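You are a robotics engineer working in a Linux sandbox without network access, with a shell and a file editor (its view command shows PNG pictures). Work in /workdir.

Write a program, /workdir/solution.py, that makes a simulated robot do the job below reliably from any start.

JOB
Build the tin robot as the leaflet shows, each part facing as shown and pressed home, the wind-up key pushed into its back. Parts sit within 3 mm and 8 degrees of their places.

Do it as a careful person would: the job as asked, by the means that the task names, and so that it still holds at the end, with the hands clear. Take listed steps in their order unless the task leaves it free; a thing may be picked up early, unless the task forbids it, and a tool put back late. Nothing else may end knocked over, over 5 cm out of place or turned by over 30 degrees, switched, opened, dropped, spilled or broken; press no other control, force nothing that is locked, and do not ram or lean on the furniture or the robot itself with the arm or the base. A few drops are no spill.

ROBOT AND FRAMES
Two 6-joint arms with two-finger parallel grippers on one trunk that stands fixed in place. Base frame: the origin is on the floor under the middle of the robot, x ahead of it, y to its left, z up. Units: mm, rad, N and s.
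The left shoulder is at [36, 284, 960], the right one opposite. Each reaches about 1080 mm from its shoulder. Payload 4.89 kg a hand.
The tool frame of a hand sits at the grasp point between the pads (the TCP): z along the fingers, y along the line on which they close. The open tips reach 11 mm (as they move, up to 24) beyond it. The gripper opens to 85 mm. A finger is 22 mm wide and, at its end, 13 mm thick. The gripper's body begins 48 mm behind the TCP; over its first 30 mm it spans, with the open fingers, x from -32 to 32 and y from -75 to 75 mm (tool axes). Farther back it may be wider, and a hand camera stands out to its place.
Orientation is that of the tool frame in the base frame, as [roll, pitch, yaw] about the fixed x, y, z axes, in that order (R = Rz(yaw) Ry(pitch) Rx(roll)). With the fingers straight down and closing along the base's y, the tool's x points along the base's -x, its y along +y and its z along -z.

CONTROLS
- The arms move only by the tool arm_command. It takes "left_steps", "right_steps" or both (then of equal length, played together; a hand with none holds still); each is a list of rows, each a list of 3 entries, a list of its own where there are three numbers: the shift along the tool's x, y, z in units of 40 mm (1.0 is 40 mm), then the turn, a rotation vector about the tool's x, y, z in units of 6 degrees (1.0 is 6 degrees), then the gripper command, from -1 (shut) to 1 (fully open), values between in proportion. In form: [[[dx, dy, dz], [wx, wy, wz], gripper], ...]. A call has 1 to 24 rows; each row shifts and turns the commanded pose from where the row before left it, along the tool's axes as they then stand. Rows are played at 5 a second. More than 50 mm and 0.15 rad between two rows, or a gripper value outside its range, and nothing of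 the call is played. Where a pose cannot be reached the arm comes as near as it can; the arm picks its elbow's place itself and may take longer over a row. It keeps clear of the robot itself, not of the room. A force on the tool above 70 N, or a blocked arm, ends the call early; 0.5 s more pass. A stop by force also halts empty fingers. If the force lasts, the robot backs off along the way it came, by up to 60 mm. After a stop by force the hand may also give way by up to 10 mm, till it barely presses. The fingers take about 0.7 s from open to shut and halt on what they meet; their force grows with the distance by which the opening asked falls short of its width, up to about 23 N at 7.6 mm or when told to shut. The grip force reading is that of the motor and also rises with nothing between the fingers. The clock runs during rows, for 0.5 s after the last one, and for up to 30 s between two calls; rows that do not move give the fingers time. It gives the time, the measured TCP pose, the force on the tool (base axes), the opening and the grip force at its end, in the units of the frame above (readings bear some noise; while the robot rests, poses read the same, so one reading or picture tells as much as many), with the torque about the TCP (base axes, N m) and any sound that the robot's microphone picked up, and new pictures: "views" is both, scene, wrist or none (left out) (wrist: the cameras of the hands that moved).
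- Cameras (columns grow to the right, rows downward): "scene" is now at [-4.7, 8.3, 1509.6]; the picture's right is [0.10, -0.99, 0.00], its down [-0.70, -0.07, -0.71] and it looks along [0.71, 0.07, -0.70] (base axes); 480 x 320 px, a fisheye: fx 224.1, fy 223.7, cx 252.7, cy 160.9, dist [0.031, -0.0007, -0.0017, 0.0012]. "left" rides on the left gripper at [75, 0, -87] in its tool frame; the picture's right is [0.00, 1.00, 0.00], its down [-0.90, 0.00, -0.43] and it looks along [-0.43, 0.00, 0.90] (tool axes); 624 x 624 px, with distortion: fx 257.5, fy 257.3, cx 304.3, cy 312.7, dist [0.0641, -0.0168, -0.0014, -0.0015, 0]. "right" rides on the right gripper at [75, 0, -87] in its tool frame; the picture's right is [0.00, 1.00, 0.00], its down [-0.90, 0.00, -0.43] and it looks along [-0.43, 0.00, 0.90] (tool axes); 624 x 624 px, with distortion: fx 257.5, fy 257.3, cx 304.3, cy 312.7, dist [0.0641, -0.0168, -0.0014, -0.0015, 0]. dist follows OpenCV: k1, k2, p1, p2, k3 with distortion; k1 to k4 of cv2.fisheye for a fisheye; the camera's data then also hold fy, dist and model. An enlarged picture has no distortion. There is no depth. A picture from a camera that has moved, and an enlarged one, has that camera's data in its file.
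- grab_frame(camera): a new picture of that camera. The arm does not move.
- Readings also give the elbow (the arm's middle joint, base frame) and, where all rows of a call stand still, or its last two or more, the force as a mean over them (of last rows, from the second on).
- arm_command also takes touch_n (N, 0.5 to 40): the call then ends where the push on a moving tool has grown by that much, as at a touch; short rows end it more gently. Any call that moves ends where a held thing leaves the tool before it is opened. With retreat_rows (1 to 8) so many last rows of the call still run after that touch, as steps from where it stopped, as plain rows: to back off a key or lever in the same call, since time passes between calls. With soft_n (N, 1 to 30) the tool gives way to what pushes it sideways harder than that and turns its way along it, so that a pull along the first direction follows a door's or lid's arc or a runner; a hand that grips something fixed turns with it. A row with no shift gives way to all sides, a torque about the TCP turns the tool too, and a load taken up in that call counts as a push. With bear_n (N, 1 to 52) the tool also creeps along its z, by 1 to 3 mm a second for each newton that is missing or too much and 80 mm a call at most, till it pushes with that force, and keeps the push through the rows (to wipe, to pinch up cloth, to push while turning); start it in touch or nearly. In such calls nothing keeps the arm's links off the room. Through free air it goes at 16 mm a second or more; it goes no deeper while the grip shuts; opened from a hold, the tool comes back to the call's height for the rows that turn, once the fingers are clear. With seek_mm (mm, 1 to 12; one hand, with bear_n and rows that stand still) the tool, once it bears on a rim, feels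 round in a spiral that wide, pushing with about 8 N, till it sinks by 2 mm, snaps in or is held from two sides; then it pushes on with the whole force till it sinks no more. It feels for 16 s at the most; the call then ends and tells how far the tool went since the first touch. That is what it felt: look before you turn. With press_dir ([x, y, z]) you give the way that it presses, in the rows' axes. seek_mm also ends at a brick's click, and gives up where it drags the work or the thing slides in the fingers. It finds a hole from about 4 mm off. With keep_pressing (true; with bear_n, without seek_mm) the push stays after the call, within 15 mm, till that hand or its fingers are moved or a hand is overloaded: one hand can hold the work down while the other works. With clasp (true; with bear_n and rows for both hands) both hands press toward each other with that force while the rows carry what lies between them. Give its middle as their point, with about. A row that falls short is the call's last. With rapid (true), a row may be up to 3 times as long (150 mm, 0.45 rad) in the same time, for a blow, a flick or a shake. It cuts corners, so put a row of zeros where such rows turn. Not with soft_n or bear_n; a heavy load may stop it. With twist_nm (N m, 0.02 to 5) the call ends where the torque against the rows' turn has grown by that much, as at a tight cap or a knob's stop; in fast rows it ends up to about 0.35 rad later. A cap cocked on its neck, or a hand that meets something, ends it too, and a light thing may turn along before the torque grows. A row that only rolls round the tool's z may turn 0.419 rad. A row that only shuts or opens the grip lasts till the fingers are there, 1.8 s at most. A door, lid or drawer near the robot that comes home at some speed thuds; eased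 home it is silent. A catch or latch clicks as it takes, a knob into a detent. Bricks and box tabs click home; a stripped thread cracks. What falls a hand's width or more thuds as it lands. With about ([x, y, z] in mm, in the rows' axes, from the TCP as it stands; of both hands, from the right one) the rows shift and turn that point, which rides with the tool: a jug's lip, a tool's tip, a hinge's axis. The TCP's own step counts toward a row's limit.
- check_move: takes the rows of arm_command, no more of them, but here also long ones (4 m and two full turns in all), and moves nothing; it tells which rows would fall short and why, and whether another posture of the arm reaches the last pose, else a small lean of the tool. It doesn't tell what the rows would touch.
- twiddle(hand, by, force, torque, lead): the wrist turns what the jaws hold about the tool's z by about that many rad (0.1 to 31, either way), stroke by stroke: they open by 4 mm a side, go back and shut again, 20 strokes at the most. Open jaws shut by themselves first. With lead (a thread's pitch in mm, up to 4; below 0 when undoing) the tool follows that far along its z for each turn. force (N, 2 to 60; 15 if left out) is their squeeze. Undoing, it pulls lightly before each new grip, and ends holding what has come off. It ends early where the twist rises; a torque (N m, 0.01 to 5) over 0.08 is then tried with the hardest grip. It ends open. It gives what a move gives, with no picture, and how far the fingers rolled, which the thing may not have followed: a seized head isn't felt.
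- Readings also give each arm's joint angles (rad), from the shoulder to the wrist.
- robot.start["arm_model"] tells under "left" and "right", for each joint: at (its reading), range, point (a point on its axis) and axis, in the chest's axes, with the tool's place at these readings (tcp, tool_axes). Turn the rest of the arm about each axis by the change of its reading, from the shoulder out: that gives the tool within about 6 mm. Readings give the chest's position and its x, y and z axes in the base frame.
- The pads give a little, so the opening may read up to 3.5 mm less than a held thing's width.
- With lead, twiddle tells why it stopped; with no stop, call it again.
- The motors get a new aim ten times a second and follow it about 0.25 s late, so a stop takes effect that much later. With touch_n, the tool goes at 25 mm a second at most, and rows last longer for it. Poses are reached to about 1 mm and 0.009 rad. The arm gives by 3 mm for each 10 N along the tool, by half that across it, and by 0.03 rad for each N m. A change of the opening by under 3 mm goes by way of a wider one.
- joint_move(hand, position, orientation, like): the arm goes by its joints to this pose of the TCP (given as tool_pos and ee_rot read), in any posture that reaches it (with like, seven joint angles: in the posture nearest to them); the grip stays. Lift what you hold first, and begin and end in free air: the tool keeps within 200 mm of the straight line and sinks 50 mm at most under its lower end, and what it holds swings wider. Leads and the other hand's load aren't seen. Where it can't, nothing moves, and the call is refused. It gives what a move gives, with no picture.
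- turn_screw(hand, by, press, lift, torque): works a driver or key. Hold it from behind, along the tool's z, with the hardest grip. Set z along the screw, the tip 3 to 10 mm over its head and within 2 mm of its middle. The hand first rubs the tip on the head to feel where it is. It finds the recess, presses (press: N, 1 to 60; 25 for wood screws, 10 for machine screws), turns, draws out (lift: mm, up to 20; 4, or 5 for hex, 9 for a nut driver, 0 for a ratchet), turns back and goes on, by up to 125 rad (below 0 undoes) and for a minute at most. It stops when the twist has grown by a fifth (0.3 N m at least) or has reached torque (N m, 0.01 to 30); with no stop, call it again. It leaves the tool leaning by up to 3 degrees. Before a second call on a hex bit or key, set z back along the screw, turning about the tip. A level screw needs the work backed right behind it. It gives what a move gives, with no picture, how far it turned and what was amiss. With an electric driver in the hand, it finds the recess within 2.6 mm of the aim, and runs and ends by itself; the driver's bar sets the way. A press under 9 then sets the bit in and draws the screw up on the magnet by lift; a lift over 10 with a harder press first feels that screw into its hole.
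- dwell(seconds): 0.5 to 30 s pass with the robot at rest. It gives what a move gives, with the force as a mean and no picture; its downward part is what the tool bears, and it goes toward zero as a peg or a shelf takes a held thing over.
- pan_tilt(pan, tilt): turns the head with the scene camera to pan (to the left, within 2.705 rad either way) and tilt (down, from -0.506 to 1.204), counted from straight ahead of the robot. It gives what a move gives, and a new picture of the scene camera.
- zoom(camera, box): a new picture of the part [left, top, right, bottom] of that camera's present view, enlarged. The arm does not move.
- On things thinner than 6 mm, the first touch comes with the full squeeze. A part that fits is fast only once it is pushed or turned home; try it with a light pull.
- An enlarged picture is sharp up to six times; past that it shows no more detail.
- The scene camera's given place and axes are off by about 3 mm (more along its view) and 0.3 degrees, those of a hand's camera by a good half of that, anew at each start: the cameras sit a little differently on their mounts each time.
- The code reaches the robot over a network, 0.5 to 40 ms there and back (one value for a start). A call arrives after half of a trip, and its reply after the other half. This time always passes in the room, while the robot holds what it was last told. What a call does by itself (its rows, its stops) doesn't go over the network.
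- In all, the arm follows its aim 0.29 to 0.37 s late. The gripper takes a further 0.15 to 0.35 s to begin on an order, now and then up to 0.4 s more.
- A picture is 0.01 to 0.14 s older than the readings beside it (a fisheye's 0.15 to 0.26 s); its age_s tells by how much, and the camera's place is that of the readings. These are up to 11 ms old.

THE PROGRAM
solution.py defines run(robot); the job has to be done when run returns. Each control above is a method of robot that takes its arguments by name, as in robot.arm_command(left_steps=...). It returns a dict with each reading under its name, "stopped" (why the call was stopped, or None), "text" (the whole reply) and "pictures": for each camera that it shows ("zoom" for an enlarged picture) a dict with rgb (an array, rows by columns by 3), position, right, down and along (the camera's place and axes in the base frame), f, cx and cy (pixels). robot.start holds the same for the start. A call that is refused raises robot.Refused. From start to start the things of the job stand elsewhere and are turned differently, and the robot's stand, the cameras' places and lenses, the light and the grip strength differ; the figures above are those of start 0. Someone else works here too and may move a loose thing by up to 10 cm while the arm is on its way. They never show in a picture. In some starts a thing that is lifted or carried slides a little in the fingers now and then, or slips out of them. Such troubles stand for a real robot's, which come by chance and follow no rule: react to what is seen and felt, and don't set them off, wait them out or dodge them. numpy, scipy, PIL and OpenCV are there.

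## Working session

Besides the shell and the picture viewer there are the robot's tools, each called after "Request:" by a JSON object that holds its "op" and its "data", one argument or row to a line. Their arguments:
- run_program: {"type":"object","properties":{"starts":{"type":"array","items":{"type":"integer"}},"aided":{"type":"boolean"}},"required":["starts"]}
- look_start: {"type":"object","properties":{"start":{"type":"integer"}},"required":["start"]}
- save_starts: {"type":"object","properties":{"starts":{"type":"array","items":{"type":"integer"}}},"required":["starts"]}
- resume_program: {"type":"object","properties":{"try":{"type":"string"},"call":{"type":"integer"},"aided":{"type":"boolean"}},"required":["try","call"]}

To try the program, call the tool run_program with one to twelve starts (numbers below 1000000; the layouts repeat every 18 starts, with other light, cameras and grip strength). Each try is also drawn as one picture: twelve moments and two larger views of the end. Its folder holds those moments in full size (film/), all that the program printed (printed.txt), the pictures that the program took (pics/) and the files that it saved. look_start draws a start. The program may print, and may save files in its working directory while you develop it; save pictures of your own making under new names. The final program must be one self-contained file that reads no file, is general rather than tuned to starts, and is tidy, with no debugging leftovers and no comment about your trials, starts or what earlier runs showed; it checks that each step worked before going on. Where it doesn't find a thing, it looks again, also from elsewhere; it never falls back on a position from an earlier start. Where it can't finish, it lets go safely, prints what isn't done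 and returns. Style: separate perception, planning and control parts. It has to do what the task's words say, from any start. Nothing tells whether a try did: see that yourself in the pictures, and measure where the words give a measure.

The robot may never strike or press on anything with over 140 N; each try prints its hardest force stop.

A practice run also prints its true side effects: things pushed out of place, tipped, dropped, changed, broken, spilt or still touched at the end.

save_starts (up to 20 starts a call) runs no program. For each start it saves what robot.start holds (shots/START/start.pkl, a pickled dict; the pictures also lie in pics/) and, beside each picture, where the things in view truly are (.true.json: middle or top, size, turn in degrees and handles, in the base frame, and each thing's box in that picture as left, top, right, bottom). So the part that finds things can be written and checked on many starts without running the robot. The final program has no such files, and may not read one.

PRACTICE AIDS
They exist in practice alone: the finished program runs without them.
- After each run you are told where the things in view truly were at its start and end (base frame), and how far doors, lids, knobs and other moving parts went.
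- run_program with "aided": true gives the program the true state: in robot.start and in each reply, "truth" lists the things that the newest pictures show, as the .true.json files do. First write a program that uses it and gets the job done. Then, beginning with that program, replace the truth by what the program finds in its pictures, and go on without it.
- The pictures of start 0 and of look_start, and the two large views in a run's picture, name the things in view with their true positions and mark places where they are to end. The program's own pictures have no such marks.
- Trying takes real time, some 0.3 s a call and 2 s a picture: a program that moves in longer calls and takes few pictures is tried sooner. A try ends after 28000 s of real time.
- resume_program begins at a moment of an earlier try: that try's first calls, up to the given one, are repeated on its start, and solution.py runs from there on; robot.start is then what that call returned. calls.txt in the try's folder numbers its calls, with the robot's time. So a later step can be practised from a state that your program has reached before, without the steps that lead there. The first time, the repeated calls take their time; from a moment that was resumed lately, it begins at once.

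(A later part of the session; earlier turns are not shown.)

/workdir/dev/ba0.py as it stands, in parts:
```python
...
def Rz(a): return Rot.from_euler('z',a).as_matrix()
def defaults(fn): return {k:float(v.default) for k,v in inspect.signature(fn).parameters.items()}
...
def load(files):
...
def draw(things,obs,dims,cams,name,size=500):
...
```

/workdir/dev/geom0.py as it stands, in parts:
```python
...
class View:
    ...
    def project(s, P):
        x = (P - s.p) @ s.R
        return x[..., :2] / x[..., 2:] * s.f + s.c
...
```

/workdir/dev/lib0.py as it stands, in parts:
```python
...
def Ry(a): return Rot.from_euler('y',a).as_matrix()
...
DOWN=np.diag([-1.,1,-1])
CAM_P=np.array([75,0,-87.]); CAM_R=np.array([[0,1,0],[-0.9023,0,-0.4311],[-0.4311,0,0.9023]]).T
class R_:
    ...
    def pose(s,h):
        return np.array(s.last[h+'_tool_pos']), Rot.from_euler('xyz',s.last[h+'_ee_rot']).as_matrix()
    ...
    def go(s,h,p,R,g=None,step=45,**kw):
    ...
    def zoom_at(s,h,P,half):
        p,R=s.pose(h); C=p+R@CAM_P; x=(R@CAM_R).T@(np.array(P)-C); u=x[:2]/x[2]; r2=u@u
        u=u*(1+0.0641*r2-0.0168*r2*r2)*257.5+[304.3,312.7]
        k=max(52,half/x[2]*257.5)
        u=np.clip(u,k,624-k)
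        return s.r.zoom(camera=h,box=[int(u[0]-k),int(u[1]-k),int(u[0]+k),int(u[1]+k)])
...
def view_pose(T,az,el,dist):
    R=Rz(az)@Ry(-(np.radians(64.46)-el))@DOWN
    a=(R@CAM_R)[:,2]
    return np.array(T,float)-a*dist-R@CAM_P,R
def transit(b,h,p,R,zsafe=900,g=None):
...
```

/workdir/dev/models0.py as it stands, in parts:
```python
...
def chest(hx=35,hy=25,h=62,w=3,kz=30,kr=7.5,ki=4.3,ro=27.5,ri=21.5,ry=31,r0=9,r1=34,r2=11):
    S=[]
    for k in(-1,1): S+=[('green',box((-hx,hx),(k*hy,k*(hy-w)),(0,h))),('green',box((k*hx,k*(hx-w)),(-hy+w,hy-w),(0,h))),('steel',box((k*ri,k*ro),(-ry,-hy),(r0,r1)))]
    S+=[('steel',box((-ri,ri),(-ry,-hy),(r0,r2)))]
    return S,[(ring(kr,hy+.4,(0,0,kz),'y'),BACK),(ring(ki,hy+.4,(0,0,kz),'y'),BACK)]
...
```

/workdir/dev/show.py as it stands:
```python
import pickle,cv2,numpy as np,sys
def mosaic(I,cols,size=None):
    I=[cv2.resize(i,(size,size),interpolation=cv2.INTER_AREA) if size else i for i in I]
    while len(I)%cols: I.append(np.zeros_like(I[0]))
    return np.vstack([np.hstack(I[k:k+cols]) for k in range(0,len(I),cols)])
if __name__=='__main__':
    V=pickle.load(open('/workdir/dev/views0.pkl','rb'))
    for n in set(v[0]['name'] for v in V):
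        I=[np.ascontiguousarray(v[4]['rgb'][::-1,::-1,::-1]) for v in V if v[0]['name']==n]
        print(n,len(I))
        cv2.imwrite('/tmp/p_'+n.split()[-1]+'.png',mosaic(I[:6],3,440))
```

Request:
{"op": "run_program", "data": {
  "starts": [0]
}}

```text
start 0: the program ran to its end; ended at 108 s after 70 calls; force stops 0; side effects: none; picture: runs/009_start0/film.png
truly, at the start (base frame, mm): robot foot unit middle [818.0, -50.0, 781.0], turned 47.0 degrees; ribbed leg middle [708.0, 6.0, 767.0], turned 41.0 degrees; ribbed leg middle [702.0, -110.0, 767.0], turned 178.0 degrees; clockwork motor middle [674.0, -205.0, 762.0], turned 41.0 degrees; dial panel middle [748.0, -269.0, 761.0], turned -76.0 degrees; wind-up key middle [869.0, -268.0, 747.0], turned -54.0 degrees; neck collar middle [916.0, 71.0, 744.0], turned -17.0 degrees; toe lamp middle [686.0, 268.0, 747.0], turned 19.0 degrees; toe lamp middle [952.0, -361.0, 747.0], turned 169.0 degrees; hip block middle [718.0, 115.0, 752.0], turned 106.0 degrees; chest shell middle [832.0, 89.0, 771.0], turned 32.0 degrees; shoulder yoke middle [955.0, 179.0, 765.0], turned -108.0 degrees; claw arm middle [763.0, 250.0, 752.0], turned -99.0 degrees; claw arm middle [963.0, -284.0, 752.0], turned 58.0 degrees; robot head middle [791.0, -153.0, 761.0], turned 63.0 degrees; head beacon middle [939.0, -11.0, 749.0], turned -36.0 degrees
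truly, at the end (base frame, mm): robot foot unit middle [818.0, -50.0, 781.0], turned 47.0 degrees; ribbed leg middle [708.0, 6.0, 767.0], turned 41.0 degrees; ribbed leg middle [702.0, -110.0, 767.0], turned 178.0 degrees; clockwork motor middle [674.0, -205.0, 762.0], turned 41.0 degrees; dial panel middle [748.0, -269.0, 761.0], turned -76.0 degrees; wind-up key middle [869.0, -268.0, 747.0], turned -54.0 degrees; neck collar middle [916.0, 71.0, 744.0], turned -17.0 degrees; toe lamp middle [686.0, 268.0, 747.0], turned 19.0 degrees; toe lamp middle [952.0, -361.0, 747.0], turned 169.0 degrees; hip block middle [718.0, 115.0, 752.0], turned 106.0 degrees; chest shell middle [832.0, 89.0, 771.0], turned 32.0 degrees; shoulder yoke middle [955.0, 179.0, 765.0], turned -108.0 degrees; claw arm middle [763.0, 250.0, 752.0], turned -99.0 degrees; claw arm middle [963.0, -284.0, 752.0], turned 58.0 degrees; robot head middle [791.0, -153.0, 761.0], turned 63.0 degrees; head beacon middle [939.0, -11.0, 749.0], turned -36.0 degrees
plain      [-2.61 -0.17 -0.36] [ 0.15 -0.01 -0.09] 2.1 None [-0.8, 1.1, -0.8] 85.0
 soft      [ 0.39  0.13 -0.16] [ 0.05 -0.08  0.02] 0.9 None [0.8, -0.3, 0.3] 85.0
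 soft      [-0.71 -0.97  1.04] [ 0.12 -0.17  0.02] 0.9 None [-0.5, -0.2, -0.2] 85.0
 s-40      [-0.61  0.63 -0.86] [-0.44  0.43 -0.04] 1.7 None [0.7, 0.5, -0.2] 85.0
 s+t-20    [ 0.39 -0.27  0.54] [ 0.1  -0.04  0.02] 1.6 None [0.2, -0.2, 0.4] 85.0
plain      [-0.42  2.46 -1.16] [ 0.05 -0.3   0.09] 2.9 None [-0.1, -0.2, -0.2] 85.0
 soft      [ 0.08 -0.64  0.04] [0.01 0.19 0.09] 0.9 None [-0.3, -0.2, -0.1] 85.0
 soft      [0.08 0.36 0.04] [0.01 0.19 0.09] 0.9 None [0.4, 0.6, 0.1] 85.0
 s-40      [ 0.58 -0.04  0.64] [ 0.05 -0.3   0.09] 1.6 None [0.4, 0.1, -0.8] 85.0
 s+t-20    [ 0.08 -0.14 -0.06] [-0.07  0.09 -0.19] 1.9 None [0.6, 0.3, 1.3] 85.0
plain      [-0.58  0.79 -0.54] [-0.26 -0.13  0.05] 2.9 None [-0.3, 0.2, 0.8] 85.0
 soft      [ 0.42 -0.11 -0.14] [ 0.3  -0.05  0.11] 0.9 None [0.3, 0.7, 0.4] 85.0
 soft      [ 0.42 -0.01 -0.34] [ 0.3  -0.05  0.11] 0.8 None [0.4, 0.2, 0.5] 85.0
 s-40      [-0.28 -0.11  0.36] [-0.36  0.35 -0.46] 1.5 None [-0.8, -0.3, -0.1] 85.0
 s+t-20    [-0.18  0.09 -0.34] [-0.22 -0.18  0.11] 1.9 None [0.0, 0.0, 0.4] 85.0
softfar    [ 0.22 -0.57  0.06] [0.14 0.04 0.06] 1.7 None [0.4, 0.5, 0.5] 85.0
softfar    [0.19 0.77 0.05] [-0.06  0.24  0.17] 1.4 None [0.4, 0.0, -0.1] 85.0
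85 85.0 touch 750.8 [0.5, -0.5, 1.0] bear 750.7 [-0.63, 0.2, 2.47]
     bear 10 [720.4 427.7 750.6] [-2.25, 0.2, 8.88]
     bear 30 [720.4 427.6 750.5] [-7.92, -0.3, 27.17]
70 70.8 touch 756.2 [0.9, 0.1, 0.5] bear 756.0 [0.43, -0.39, 2.95]
55 55.7 touch 760.0 [-0.2, 0.5, 0.3] bear 759.9 [-0.03, -0.12, 3.26]
40 40.3 touch 762.5 [0.1, -0.7, 0.1] bear 762.5 [-0.88, -0.15, 2.96]
25 25.1 touch 763.7 [-0.4, -0.3, 1.4] bear 763.7 [-0.62, 0.91, 2.65]
10 10.1 touch 764.4 [-0.6, -0.1, 0.7] bear 764.3 [-0.65, -0.06, 3.03]
0 0.0 touch 764.0 [-0.3, -1.5, -0.4] bear 764.0 [-0.63, -0.04, 2.69]
     bear 10 [721.2 430.3 763.9] [-2.51, -0.32, 9.52]
     bear 30 [721.2 430.3 763.9] [-7.67, -0.83, 27.54]
```

```bash
cd /workdir
cp runs/009_start0/fing.pkl dev/; cat > solution.py <<'E'
import sys; sys.path.insert(0,'/workdir/dev')
from lib0 import *
def run(robot):
    b=R_(robot); t0=time.time(); out=[]
    for x,y in((690,410),(950,410),(950,140),(690,140)):
        P={h:view_pose([x,k*y,740],0,np.radians(70),400) for h,k in(('left',1),('right',-1))}
        for h in P:
            p,R=P[h]; Rn=Ry(-np.radians(25))@R; C=p+R@CAM_P; P[h]=(C-Rn@CAM_P,Rn)
        if y<200: P['right']=(P['right'][0]+[0,-0,0],P['right'][1])
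        rows={h:b.rows(*b.pose(h),*P[h],1.) for h in P}; n=max(map(len,rows.values()))
        b.last=robot.arm_command(**{h+'_steps':rows[h]+[[[0,0,0],[0,0,0],1]]*(n-len(rows[h])+1) for h in P})
        for h,k in(('left',1),('right',-1)):
            print(b.pose(h)[0]-P[h][0],b.last['stopped'])
            out.append((h,b.zoom_at(h,[x,k*y,740],205)['pictures']['zoom']))
    pickle.dump(out,open('survey.pkl','wb'))
    print(time.time()-t0)
    if abs(robot.start['left_tool_pos'][0]-620.1)<.3:
        G=[]
        b.go('left',[700,250,1000],DOWN)
        transit(b,'right',*view_pose([700,250,1060],1.0,np.radians(0),420))
        for yaw,w in((1.0,85),(1.0,20),(1+np.pi/2,20)):
            b.go('left',[700,250,1000],Rz(yaw)@DOWN,g=w/42.5-1); b.last=robot.dwell(seconds=1)
            G.append((b.pose('left'),w,b.zoom_at('right',[700,250,1080],135)['pictures']['zoom']))
        pickle.dump(G,open('grip.pkl','wb'))
E
```

```text
(no output)
```

Request:
{"op": "run_program", "data": {
  "starts": [0,11,7]
}}

```text
start 0: the program ran to its end; ended at 26 s after 23 calls; force stops 0; side effects: none; picture: runs/010_start0/film.png
truly, at the start (base frame, mm): robot foot unit middle [818.0, -50.0, 781.0], turned 47.0 degrees; ribbed leg middle [708.0, 6.0, 767.0], turned 41.0 degrees; ribbed leg middle [702.0, -110.0, 767.0], turned 178.0 degrees; clockwork motor middle [674.0, -205.0, 762.0], turned 41.0 degrees; dial panel middle [748.0, -269.0, 761.0], turned -76.0 degrees; wind-up key middle [869.0, -268.0, 747.0], turned -54.0 degrees; neck collar middle [916.0, 71.0, 744.0], turned -17.0 degrees; toe lamp middle [686.0, 268.0, 747.0], turned 19.0 degrees; toe lamp middle [952.0, -361.0, 747.0], turned 169.0 degrees; hip block middle [718.0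, 115.0, 752.0], turned 106.0 degrees; chest shell middle [832.0, 89.0, 771.0], turned 32.0 degrees; shoulder yoke middle [955.0, 179.0, 765.0], turned -108.0 degrees; claw arm middle [763.0, 250.0, 752.0], turned -99.0 degrees; claw arm middle [963.0, -284.0, 752.0], turned 58.0 degrees; robot head middle [791.0, -153.0, 761.0], turned 63.0 degrees; head beacon middle [939.0, -11.0, 749.0], turned -36.0 degrees
truly, at the end (base frame, mm): robot foot unit middle [818.0, -50.0, 781.0], turned 47.0 degrees; ribbed leg middle [708.0, 6.0, 767.0], turned 41.0 degrees; ribbed leg middle [702.0, -110.0, 767.0], turned 178.0 degrees; clockwork motor middle [674.0, -205.0, 762.0], turned 41.0 degrees; dial panel middle [748.0, -269.0, 761.0], turned -76.0 degrees; wind-up key middle [869.0, -268.0, 747.0], turned -54.0 degrees; neck collar middle [916.0, 71.0, 744.0], turned -17.0 degrees; toe lamp middle [686.0, 268.0, 747.0], turned 19.0 degrees; toe lamp middle [952.0, -361.0, 747.0], turned 169.0 degrees; hip block middle [718.0, 115.0, 752.0], turned 106.0 degrees; chest shell middle [832.0, 89.0, 771.0], turned 32.0 degrees; shoulder yoke middle [955.0, 179.0, 765.0], turned -108.0 degrees; claw arm middle [763.0, 250.0, 752.0], turned -99.0 degrees; claw arm middle [963.0, -284.0, 752.0], turned 58.0 degrees; robot head middle [791.0, -153.0, 761.0], turned 63.0 degrees; head beacon middle [939.0, -11.0, 749.0], turned -36.0 degrees
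[-1.21 -0.8  -0.44] None
[ 0.49 -4.5  -2.14] None
[-1.01 -1.    0.96] None
[-2.21  6.1   1.86] None
[-1.91  0.   -0.44] None
[4.19 0.5  1.26] None
[ 0.99  4.   -1.54] None
[-4.91 -2.2  -0.94] None
20.319921731948853
go left [ 700.  250. 1000.] err [-0.5 -1.6  1. ] [-0.26 -0.23 -0.32] None 9.9
go left [ 700.  250. 1000.] err [ 4.6 -0.1 -0.4] [ 0.01  0.02 -0.08] None 16.5
go left [ 700.  250. 1000.] err [-0.4 -0.6 -0.2] [0.01 0.02 0.26] None 19.6
go left [ 700.  250. 1000.] err [-0.3  0.6  0.8] [-0.08  0.05  0.1 ] None 24.2

start 11: the program ran to its end; ended at 9 s after 12 calls; force stops 0; side effects: none; picture: runs/010_start11/film.png
truly, at the start (base frame, mm): robot foot unit middle [762.0, -28.0, 781.0], turned 160.0 degrees; ribbed leg middle [799.0, 270.0, 767.0], turned -162.0 degrees; ribbed leg middle [1080.0, -339.0, 767.0], turned -145.0 degrees; clockwork motor middle [895.0, -220.0, 762.0], turned -168.0 degrees; dial panel middle [919.0, -357.0, 761.0], turned -140.0 degrees; wind-up key middle [817.0, -167.0, 747.0], turned 53.0 degrees; neck collar middle [681.0, -234.0, 744.0], turned 9.0 degrees; toe lamp middle [749.0, 169.0, 747.0], turned -79.0 degrees; toe lamp middle [844.0, -324.0, 747.0], turned -71.0 degrees; hip block middle [973.0, 411.0, 752.0], turned 64.0 degrees; chest shell middle [969.0, 252.0, 771.0], turned 65.0 degrees; shoulder yoke middle [865.0, 106.0, 765.0], turned -56.0 degrees; claw arm middle [724.0, 78.0, 752.0], turned 91.0 degrees; claw arm middle [733.0, -210.0, 752.0], turned -5.0 degrees; robot head middle [946.0, -126.0, 761.0], turned -126.0 degrees; head beacon middle [708.0, -291.0, 749.0], turned 32.0 degrees
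truly, at the end (base frame, mm): robot foot unit middle [762.0, -28.0, 781.0], turned 160.0 degrees; ribbed leg middle [799.0, 270.0, 767.0], turned -162.0 degrees; ribbed leg middle [1080.0, -339.0, 767.0], turned -145.0 degrees; clockwork motor middle [895.0, -220.0, 762.0], turned -168.0 degrees; dial panel middle [919.0, -357.0, 761.0], turned -140.0 degrees; wind-up key middle [817.0, -167.0, 747.0], turned 53.0 degrees; neck collar middle [681.0, -234.0, 744.0], turned 9.0 degrees; toe lamp middle [749.0, 169.0, 747.0], turned -79.0 degrees; toe lamp middle [844.0, -324.0, 747.0], turned -71.0 degrees; hip block middle [973.0, 411.0, 752.0], turned 64.0 degrees; chest shell middle [969.0, 252.0, 771.0], turned 65.0 degrees; shoulder yoke middle [865.0, 106.0, 765.0], turned -56.0 degrees; claw arm middle [724.0, 78.0, 752.0], turned 91.0 degrees; claw arm middle [733.0, -210.0, 752.0], turned -5.0 degrees; robot head middle [946.0, -126.0, 761.0], turned -126.0 degrees; head beacon middle [708.0, -291.0, 749.0], turned 32.0 degrees
[1.09 0.2  1.86] None
[-1.51 -0.4   1.46] None
[ 0.99  0.1  -2.84] None
[ 0.09 -0.8   2.76] None
[ 0.69  3.3  -0.94] None
[ 0.69  1.2  -5.44] None
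[-3.61 -6.6   0.26] None
[-2.21 -0.8  -0.54] None
21.918450832366943

start 7: the program ran to its end; ended at 9 s after 12 calls; force stops 0; side effects: none; picture: runs/010_start7/film.png
truly, at the start (base frame, mm): robot foot unit middle [669.0, -95.0, 781.0], turned 67.0 degrees; ribbed leg middle [798.0, 33.0, 767.0], turned 43.0 degrees; ribbed leg middle [590.0, 16.0, 767.0], turned 135.0 degrees; clockwork motor middle [815.0, -52.0, 762.0], turned -39.0 degrees; dial panel middle [598.0, -308.0, 761.0], turned 17.0 degrees; wind-up key middle [723.0, -383.0, 747.0], turned 38.0 degrees; neck collar middle [561.0, -208.0, 744.0], turned -150.0 degrees; toe lamp middle [721.0, -275.0, 747.0], turned 75.0 degrees; toe lamp middle [937.0, -137.0, 747.0], turned 2.0 degrees; hip block middle [732.0, 183.0, 752.0], turned 53.0 degrees; chest shell middle [576.0, 190.0, 771.0], turned -104.0 degrees; shoulder yoke middle [895.0, 66.0, 765.0], turned 92.0 degrees; claw arm middle [654.0, 322.0, 752.0], turned 71.0 degrees; claw arm middle [864.0, -305.0, 752.0], turned -96.0 degrees; robot head middle [788.0, -128.0, 761.0], turned 116.0 degrees; head beacon middle [661.0, -215.0, 749.0], turned 178.0 degrees
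truly, at the end (base frame, mm): robot foot unit middle [669.0, -95.0, 781.0], turned 67.0 degrees; ribbed leg middle [798.0, 33.0, 767.0], turned 43.0 degrees; ribbed leg middle [590.0, 16.0, 767.0], turned 135.0 degrees; clockwork motor middle [815.0, -52.0, 762.0], turned -39.0 degrees; dial panel middle [598.0, -308.0, 761.0], turned 17.0 degrees; wind-up key middle [723.0, -383.0, 747.0], turned 38.0 degrees; neck collar middle [561.0, -208.0, 744.0], turned -150.0 degrees; toe lamp middle [721.0, -275.0, 747.0], turned 75.0 degrees; toe lamp middle [937.0, -137.0, 747.0], turned 2.0 degrees; hip block middle [732.0, 183.0, 752.0], turned 53.0 degrees; chest shell middle [576.0, 190.0, 771.0], turned -104.0 degrees; shoulder yoke middle [895.0, 66.0, 765.0], turned 92.0 degrees; claw arm middle [654.0, 322.0, 752.0], turned 71.0 degrees; claw arm middle [864.0, -305.0, 752.0], turned -96.0 degrees; robot head middle [788.0, -128.0, 761.0], turned 116.0 degrees; head beacon middle [661.0, -215.0, 749.0], turned 178.0 degrees
[2.09 0.8  1.16] None
[0.69 0.2  0.66] None
[-2.01  1.1  -2.34] None
[-1.61  2.   -2.54] None
[-0.01 -3.2   5.96] None
[-2.81 -1.5   0.26] None
[ 1.19  2.7  -6.24] None
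[ 3.09 -2.4   4.36] None
21.91279697418213
```

```bash
cd /workdir; ls -d runs/* | tail -3
```

```text
runs/010_start0
runs/010_start11
runs/010_start7
```

```bash
cd /workdir; cp runs/010_start0/grip.pkl dev/; cd dev; python3 -c "
from show import *
from geom0 import *
S=pickle.load(open('../runs/010_start11/survey.pkl','rb'))
I=[np.ascontiguousarray(z['rgb'][::-1,::-1,::-1]) for h,z in S]
cv2.imwrite('/tmp/a.png',mosaic([I[k] for k in(2,4,5,3,0,6,7,1)],4,400))
G=pickle.load(open('grip.pkl','rb')); I=[]
for (p,R),w,z in G:
    v=View(z); im=np.ascontiguousarray(z['rgb'][:,:,::-1])
    ax=1 if abs(R[:,0]@v.R[:,2])>.7 else 0
    for a in range(-100,101,20):
      for c in range(-200,41,20):
        q=np.zeros(3); q[ax]=a; q[2]=c; u=v.project(p+R@q); cv2.circle(im,tuple(u.astype(int)),4 if (a==0 and c==0) else 2 if a==0 or c%100==0 else 1,(255,0,255),-1)
    I.append(im[::-1,::-1])
cv2.imwrite('/tmp/b.png',mosaic(I,3,520))
"
```

```text
(no output)
```

View /tmp/a.png

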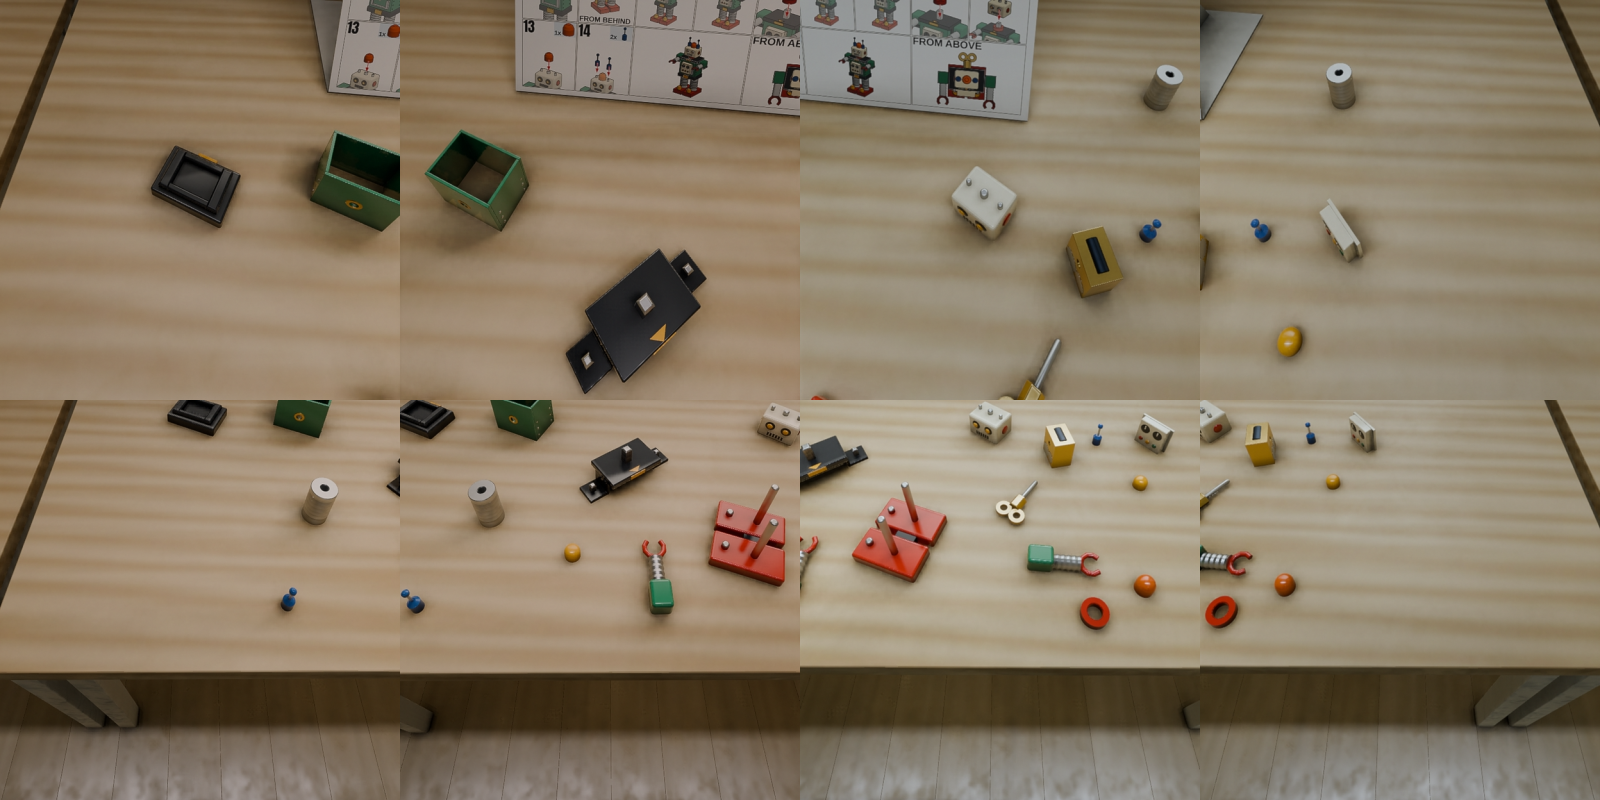

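View /tmp/b.png

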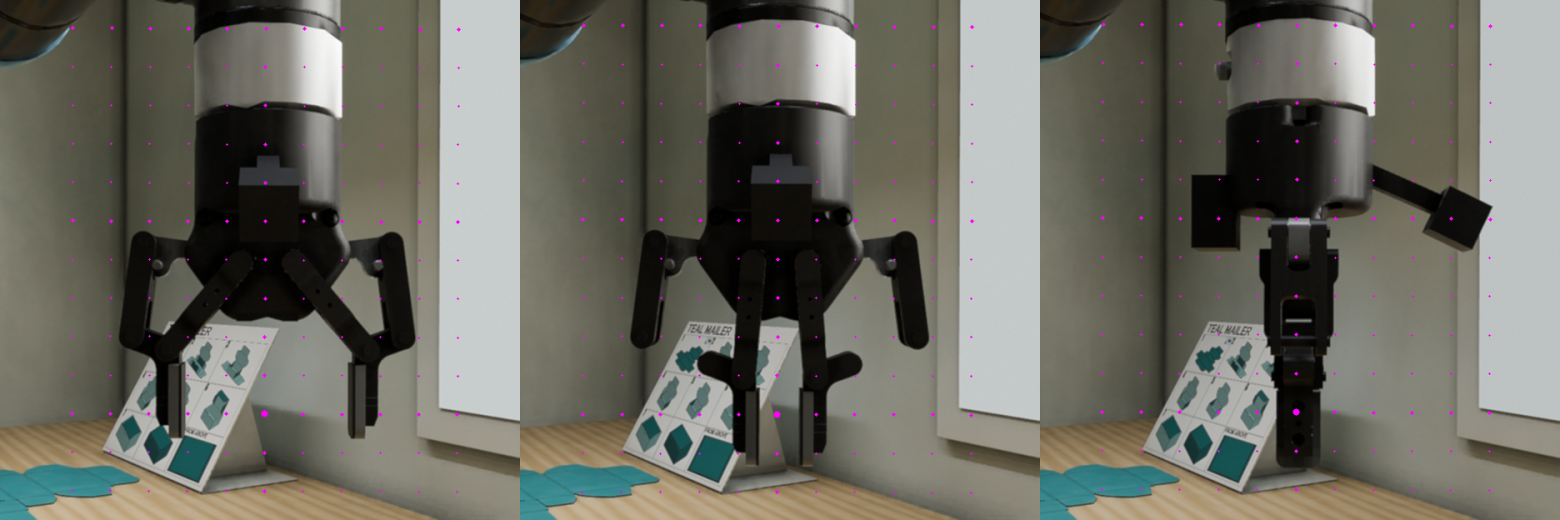

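```bash
cd /workdir/dev
cat > t1.py <<'E'
from ba0 import *
things,dims,cams=pickle.load(open('fit0.pkl','rb'))
_,obs=load(['views0.pkl'])
for k,c,v in obs: v.set(cams[c])
# leg: resample side view into the axial plane
I=[]
for k,c,v in obs:
    if k[1]=='ribbed leg' and abs(v.R[2,2])<.53 and len(I)<2:
        p=np.r_[things[k][:2],740]; d=p-v.p; d[2]=0; r=np.cross(d,[0,0,1]); r/=np.linalg.norm(r)
        a,z=np.meshgrid(np.arange(-20,20,.1),np.arange(62,-8,-.1))
        uv=v.project(p+a[...,None]*r+z[...,None]*np.array([0,0,1])).astype(np.float32)
        im=cv2.remap(np.ascontiguousarray(v.rgb[:,:,::-1]),uv[...,0],uv[...,1],cv2.INTER_CUBIC)
        for zz in range(0,56,5):
            for aa in(-15,-13,13,15): cv2.circle(im,(int((aa+20)*10),int((62-zz)*10)),1,(255,0,255),-1)
        I.append(im)
# aerial
A=[(k,c,v) for k,c,v in obs if k[1]=='claw arm' and k[2][0]==763]
pts=[]
for k,c,v in A:
    g=v.rgb.astype(int); m=((g[...,2]>g[...,0]+30)&(g[...,2]>g[...,1]+10)).astype(np.uint8)
    n,l,st,ce=cv2.connectedComponentsWithStats(m)
    if n>1:
        i=1+st[1:,4].argmax()
        if st[i,4]>1500:
            d=v.R@np.r_[(ce[i]-v.c)/v.f,1]; pts.append(v.p+d*(748-v.p[2])/d[2])
print(pts)
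k=('views0.pkl','aerial',0); T={k:np.r_[np.median(pts,0)[:2],0]}; O=[(k,c,v) for _,c,v in A if (abs(v.project(np.r_[T[k][:2],750])-312)<300).all()]
D={'aerial':defaults(aerial)}
for s in [(2,0)]*3+[(1,0)]*3+[(.7,1)]*4+[(.3,1)]*4: 
    cc=dict(cams); run(T,O,D,cc,[s],D)
print(T,{a:round(float(x),2) for a,x in D['aerial'].items()})
J=[cv2.resize(x,(350,350)) for x in draw(T,O,D,cams,'aerial')[:2]]
cv2.imwrite('/tmp/a.png',np.hstack(I+[np.vstack(J)]))
E
python3 t1.py | tail -2
```

```text
{'aerial': 0.24}
{('views0.pkl', 'aerial', 0): array([811.31, 301.91,  -0.02])} {'r': 6.05, 'z1': 13.06, 'z2': 16.24, 'r2': 2.9, 'sr': 1.32, 'br': 3.57, 'bz': 33.97, 'h': 37.33}
```

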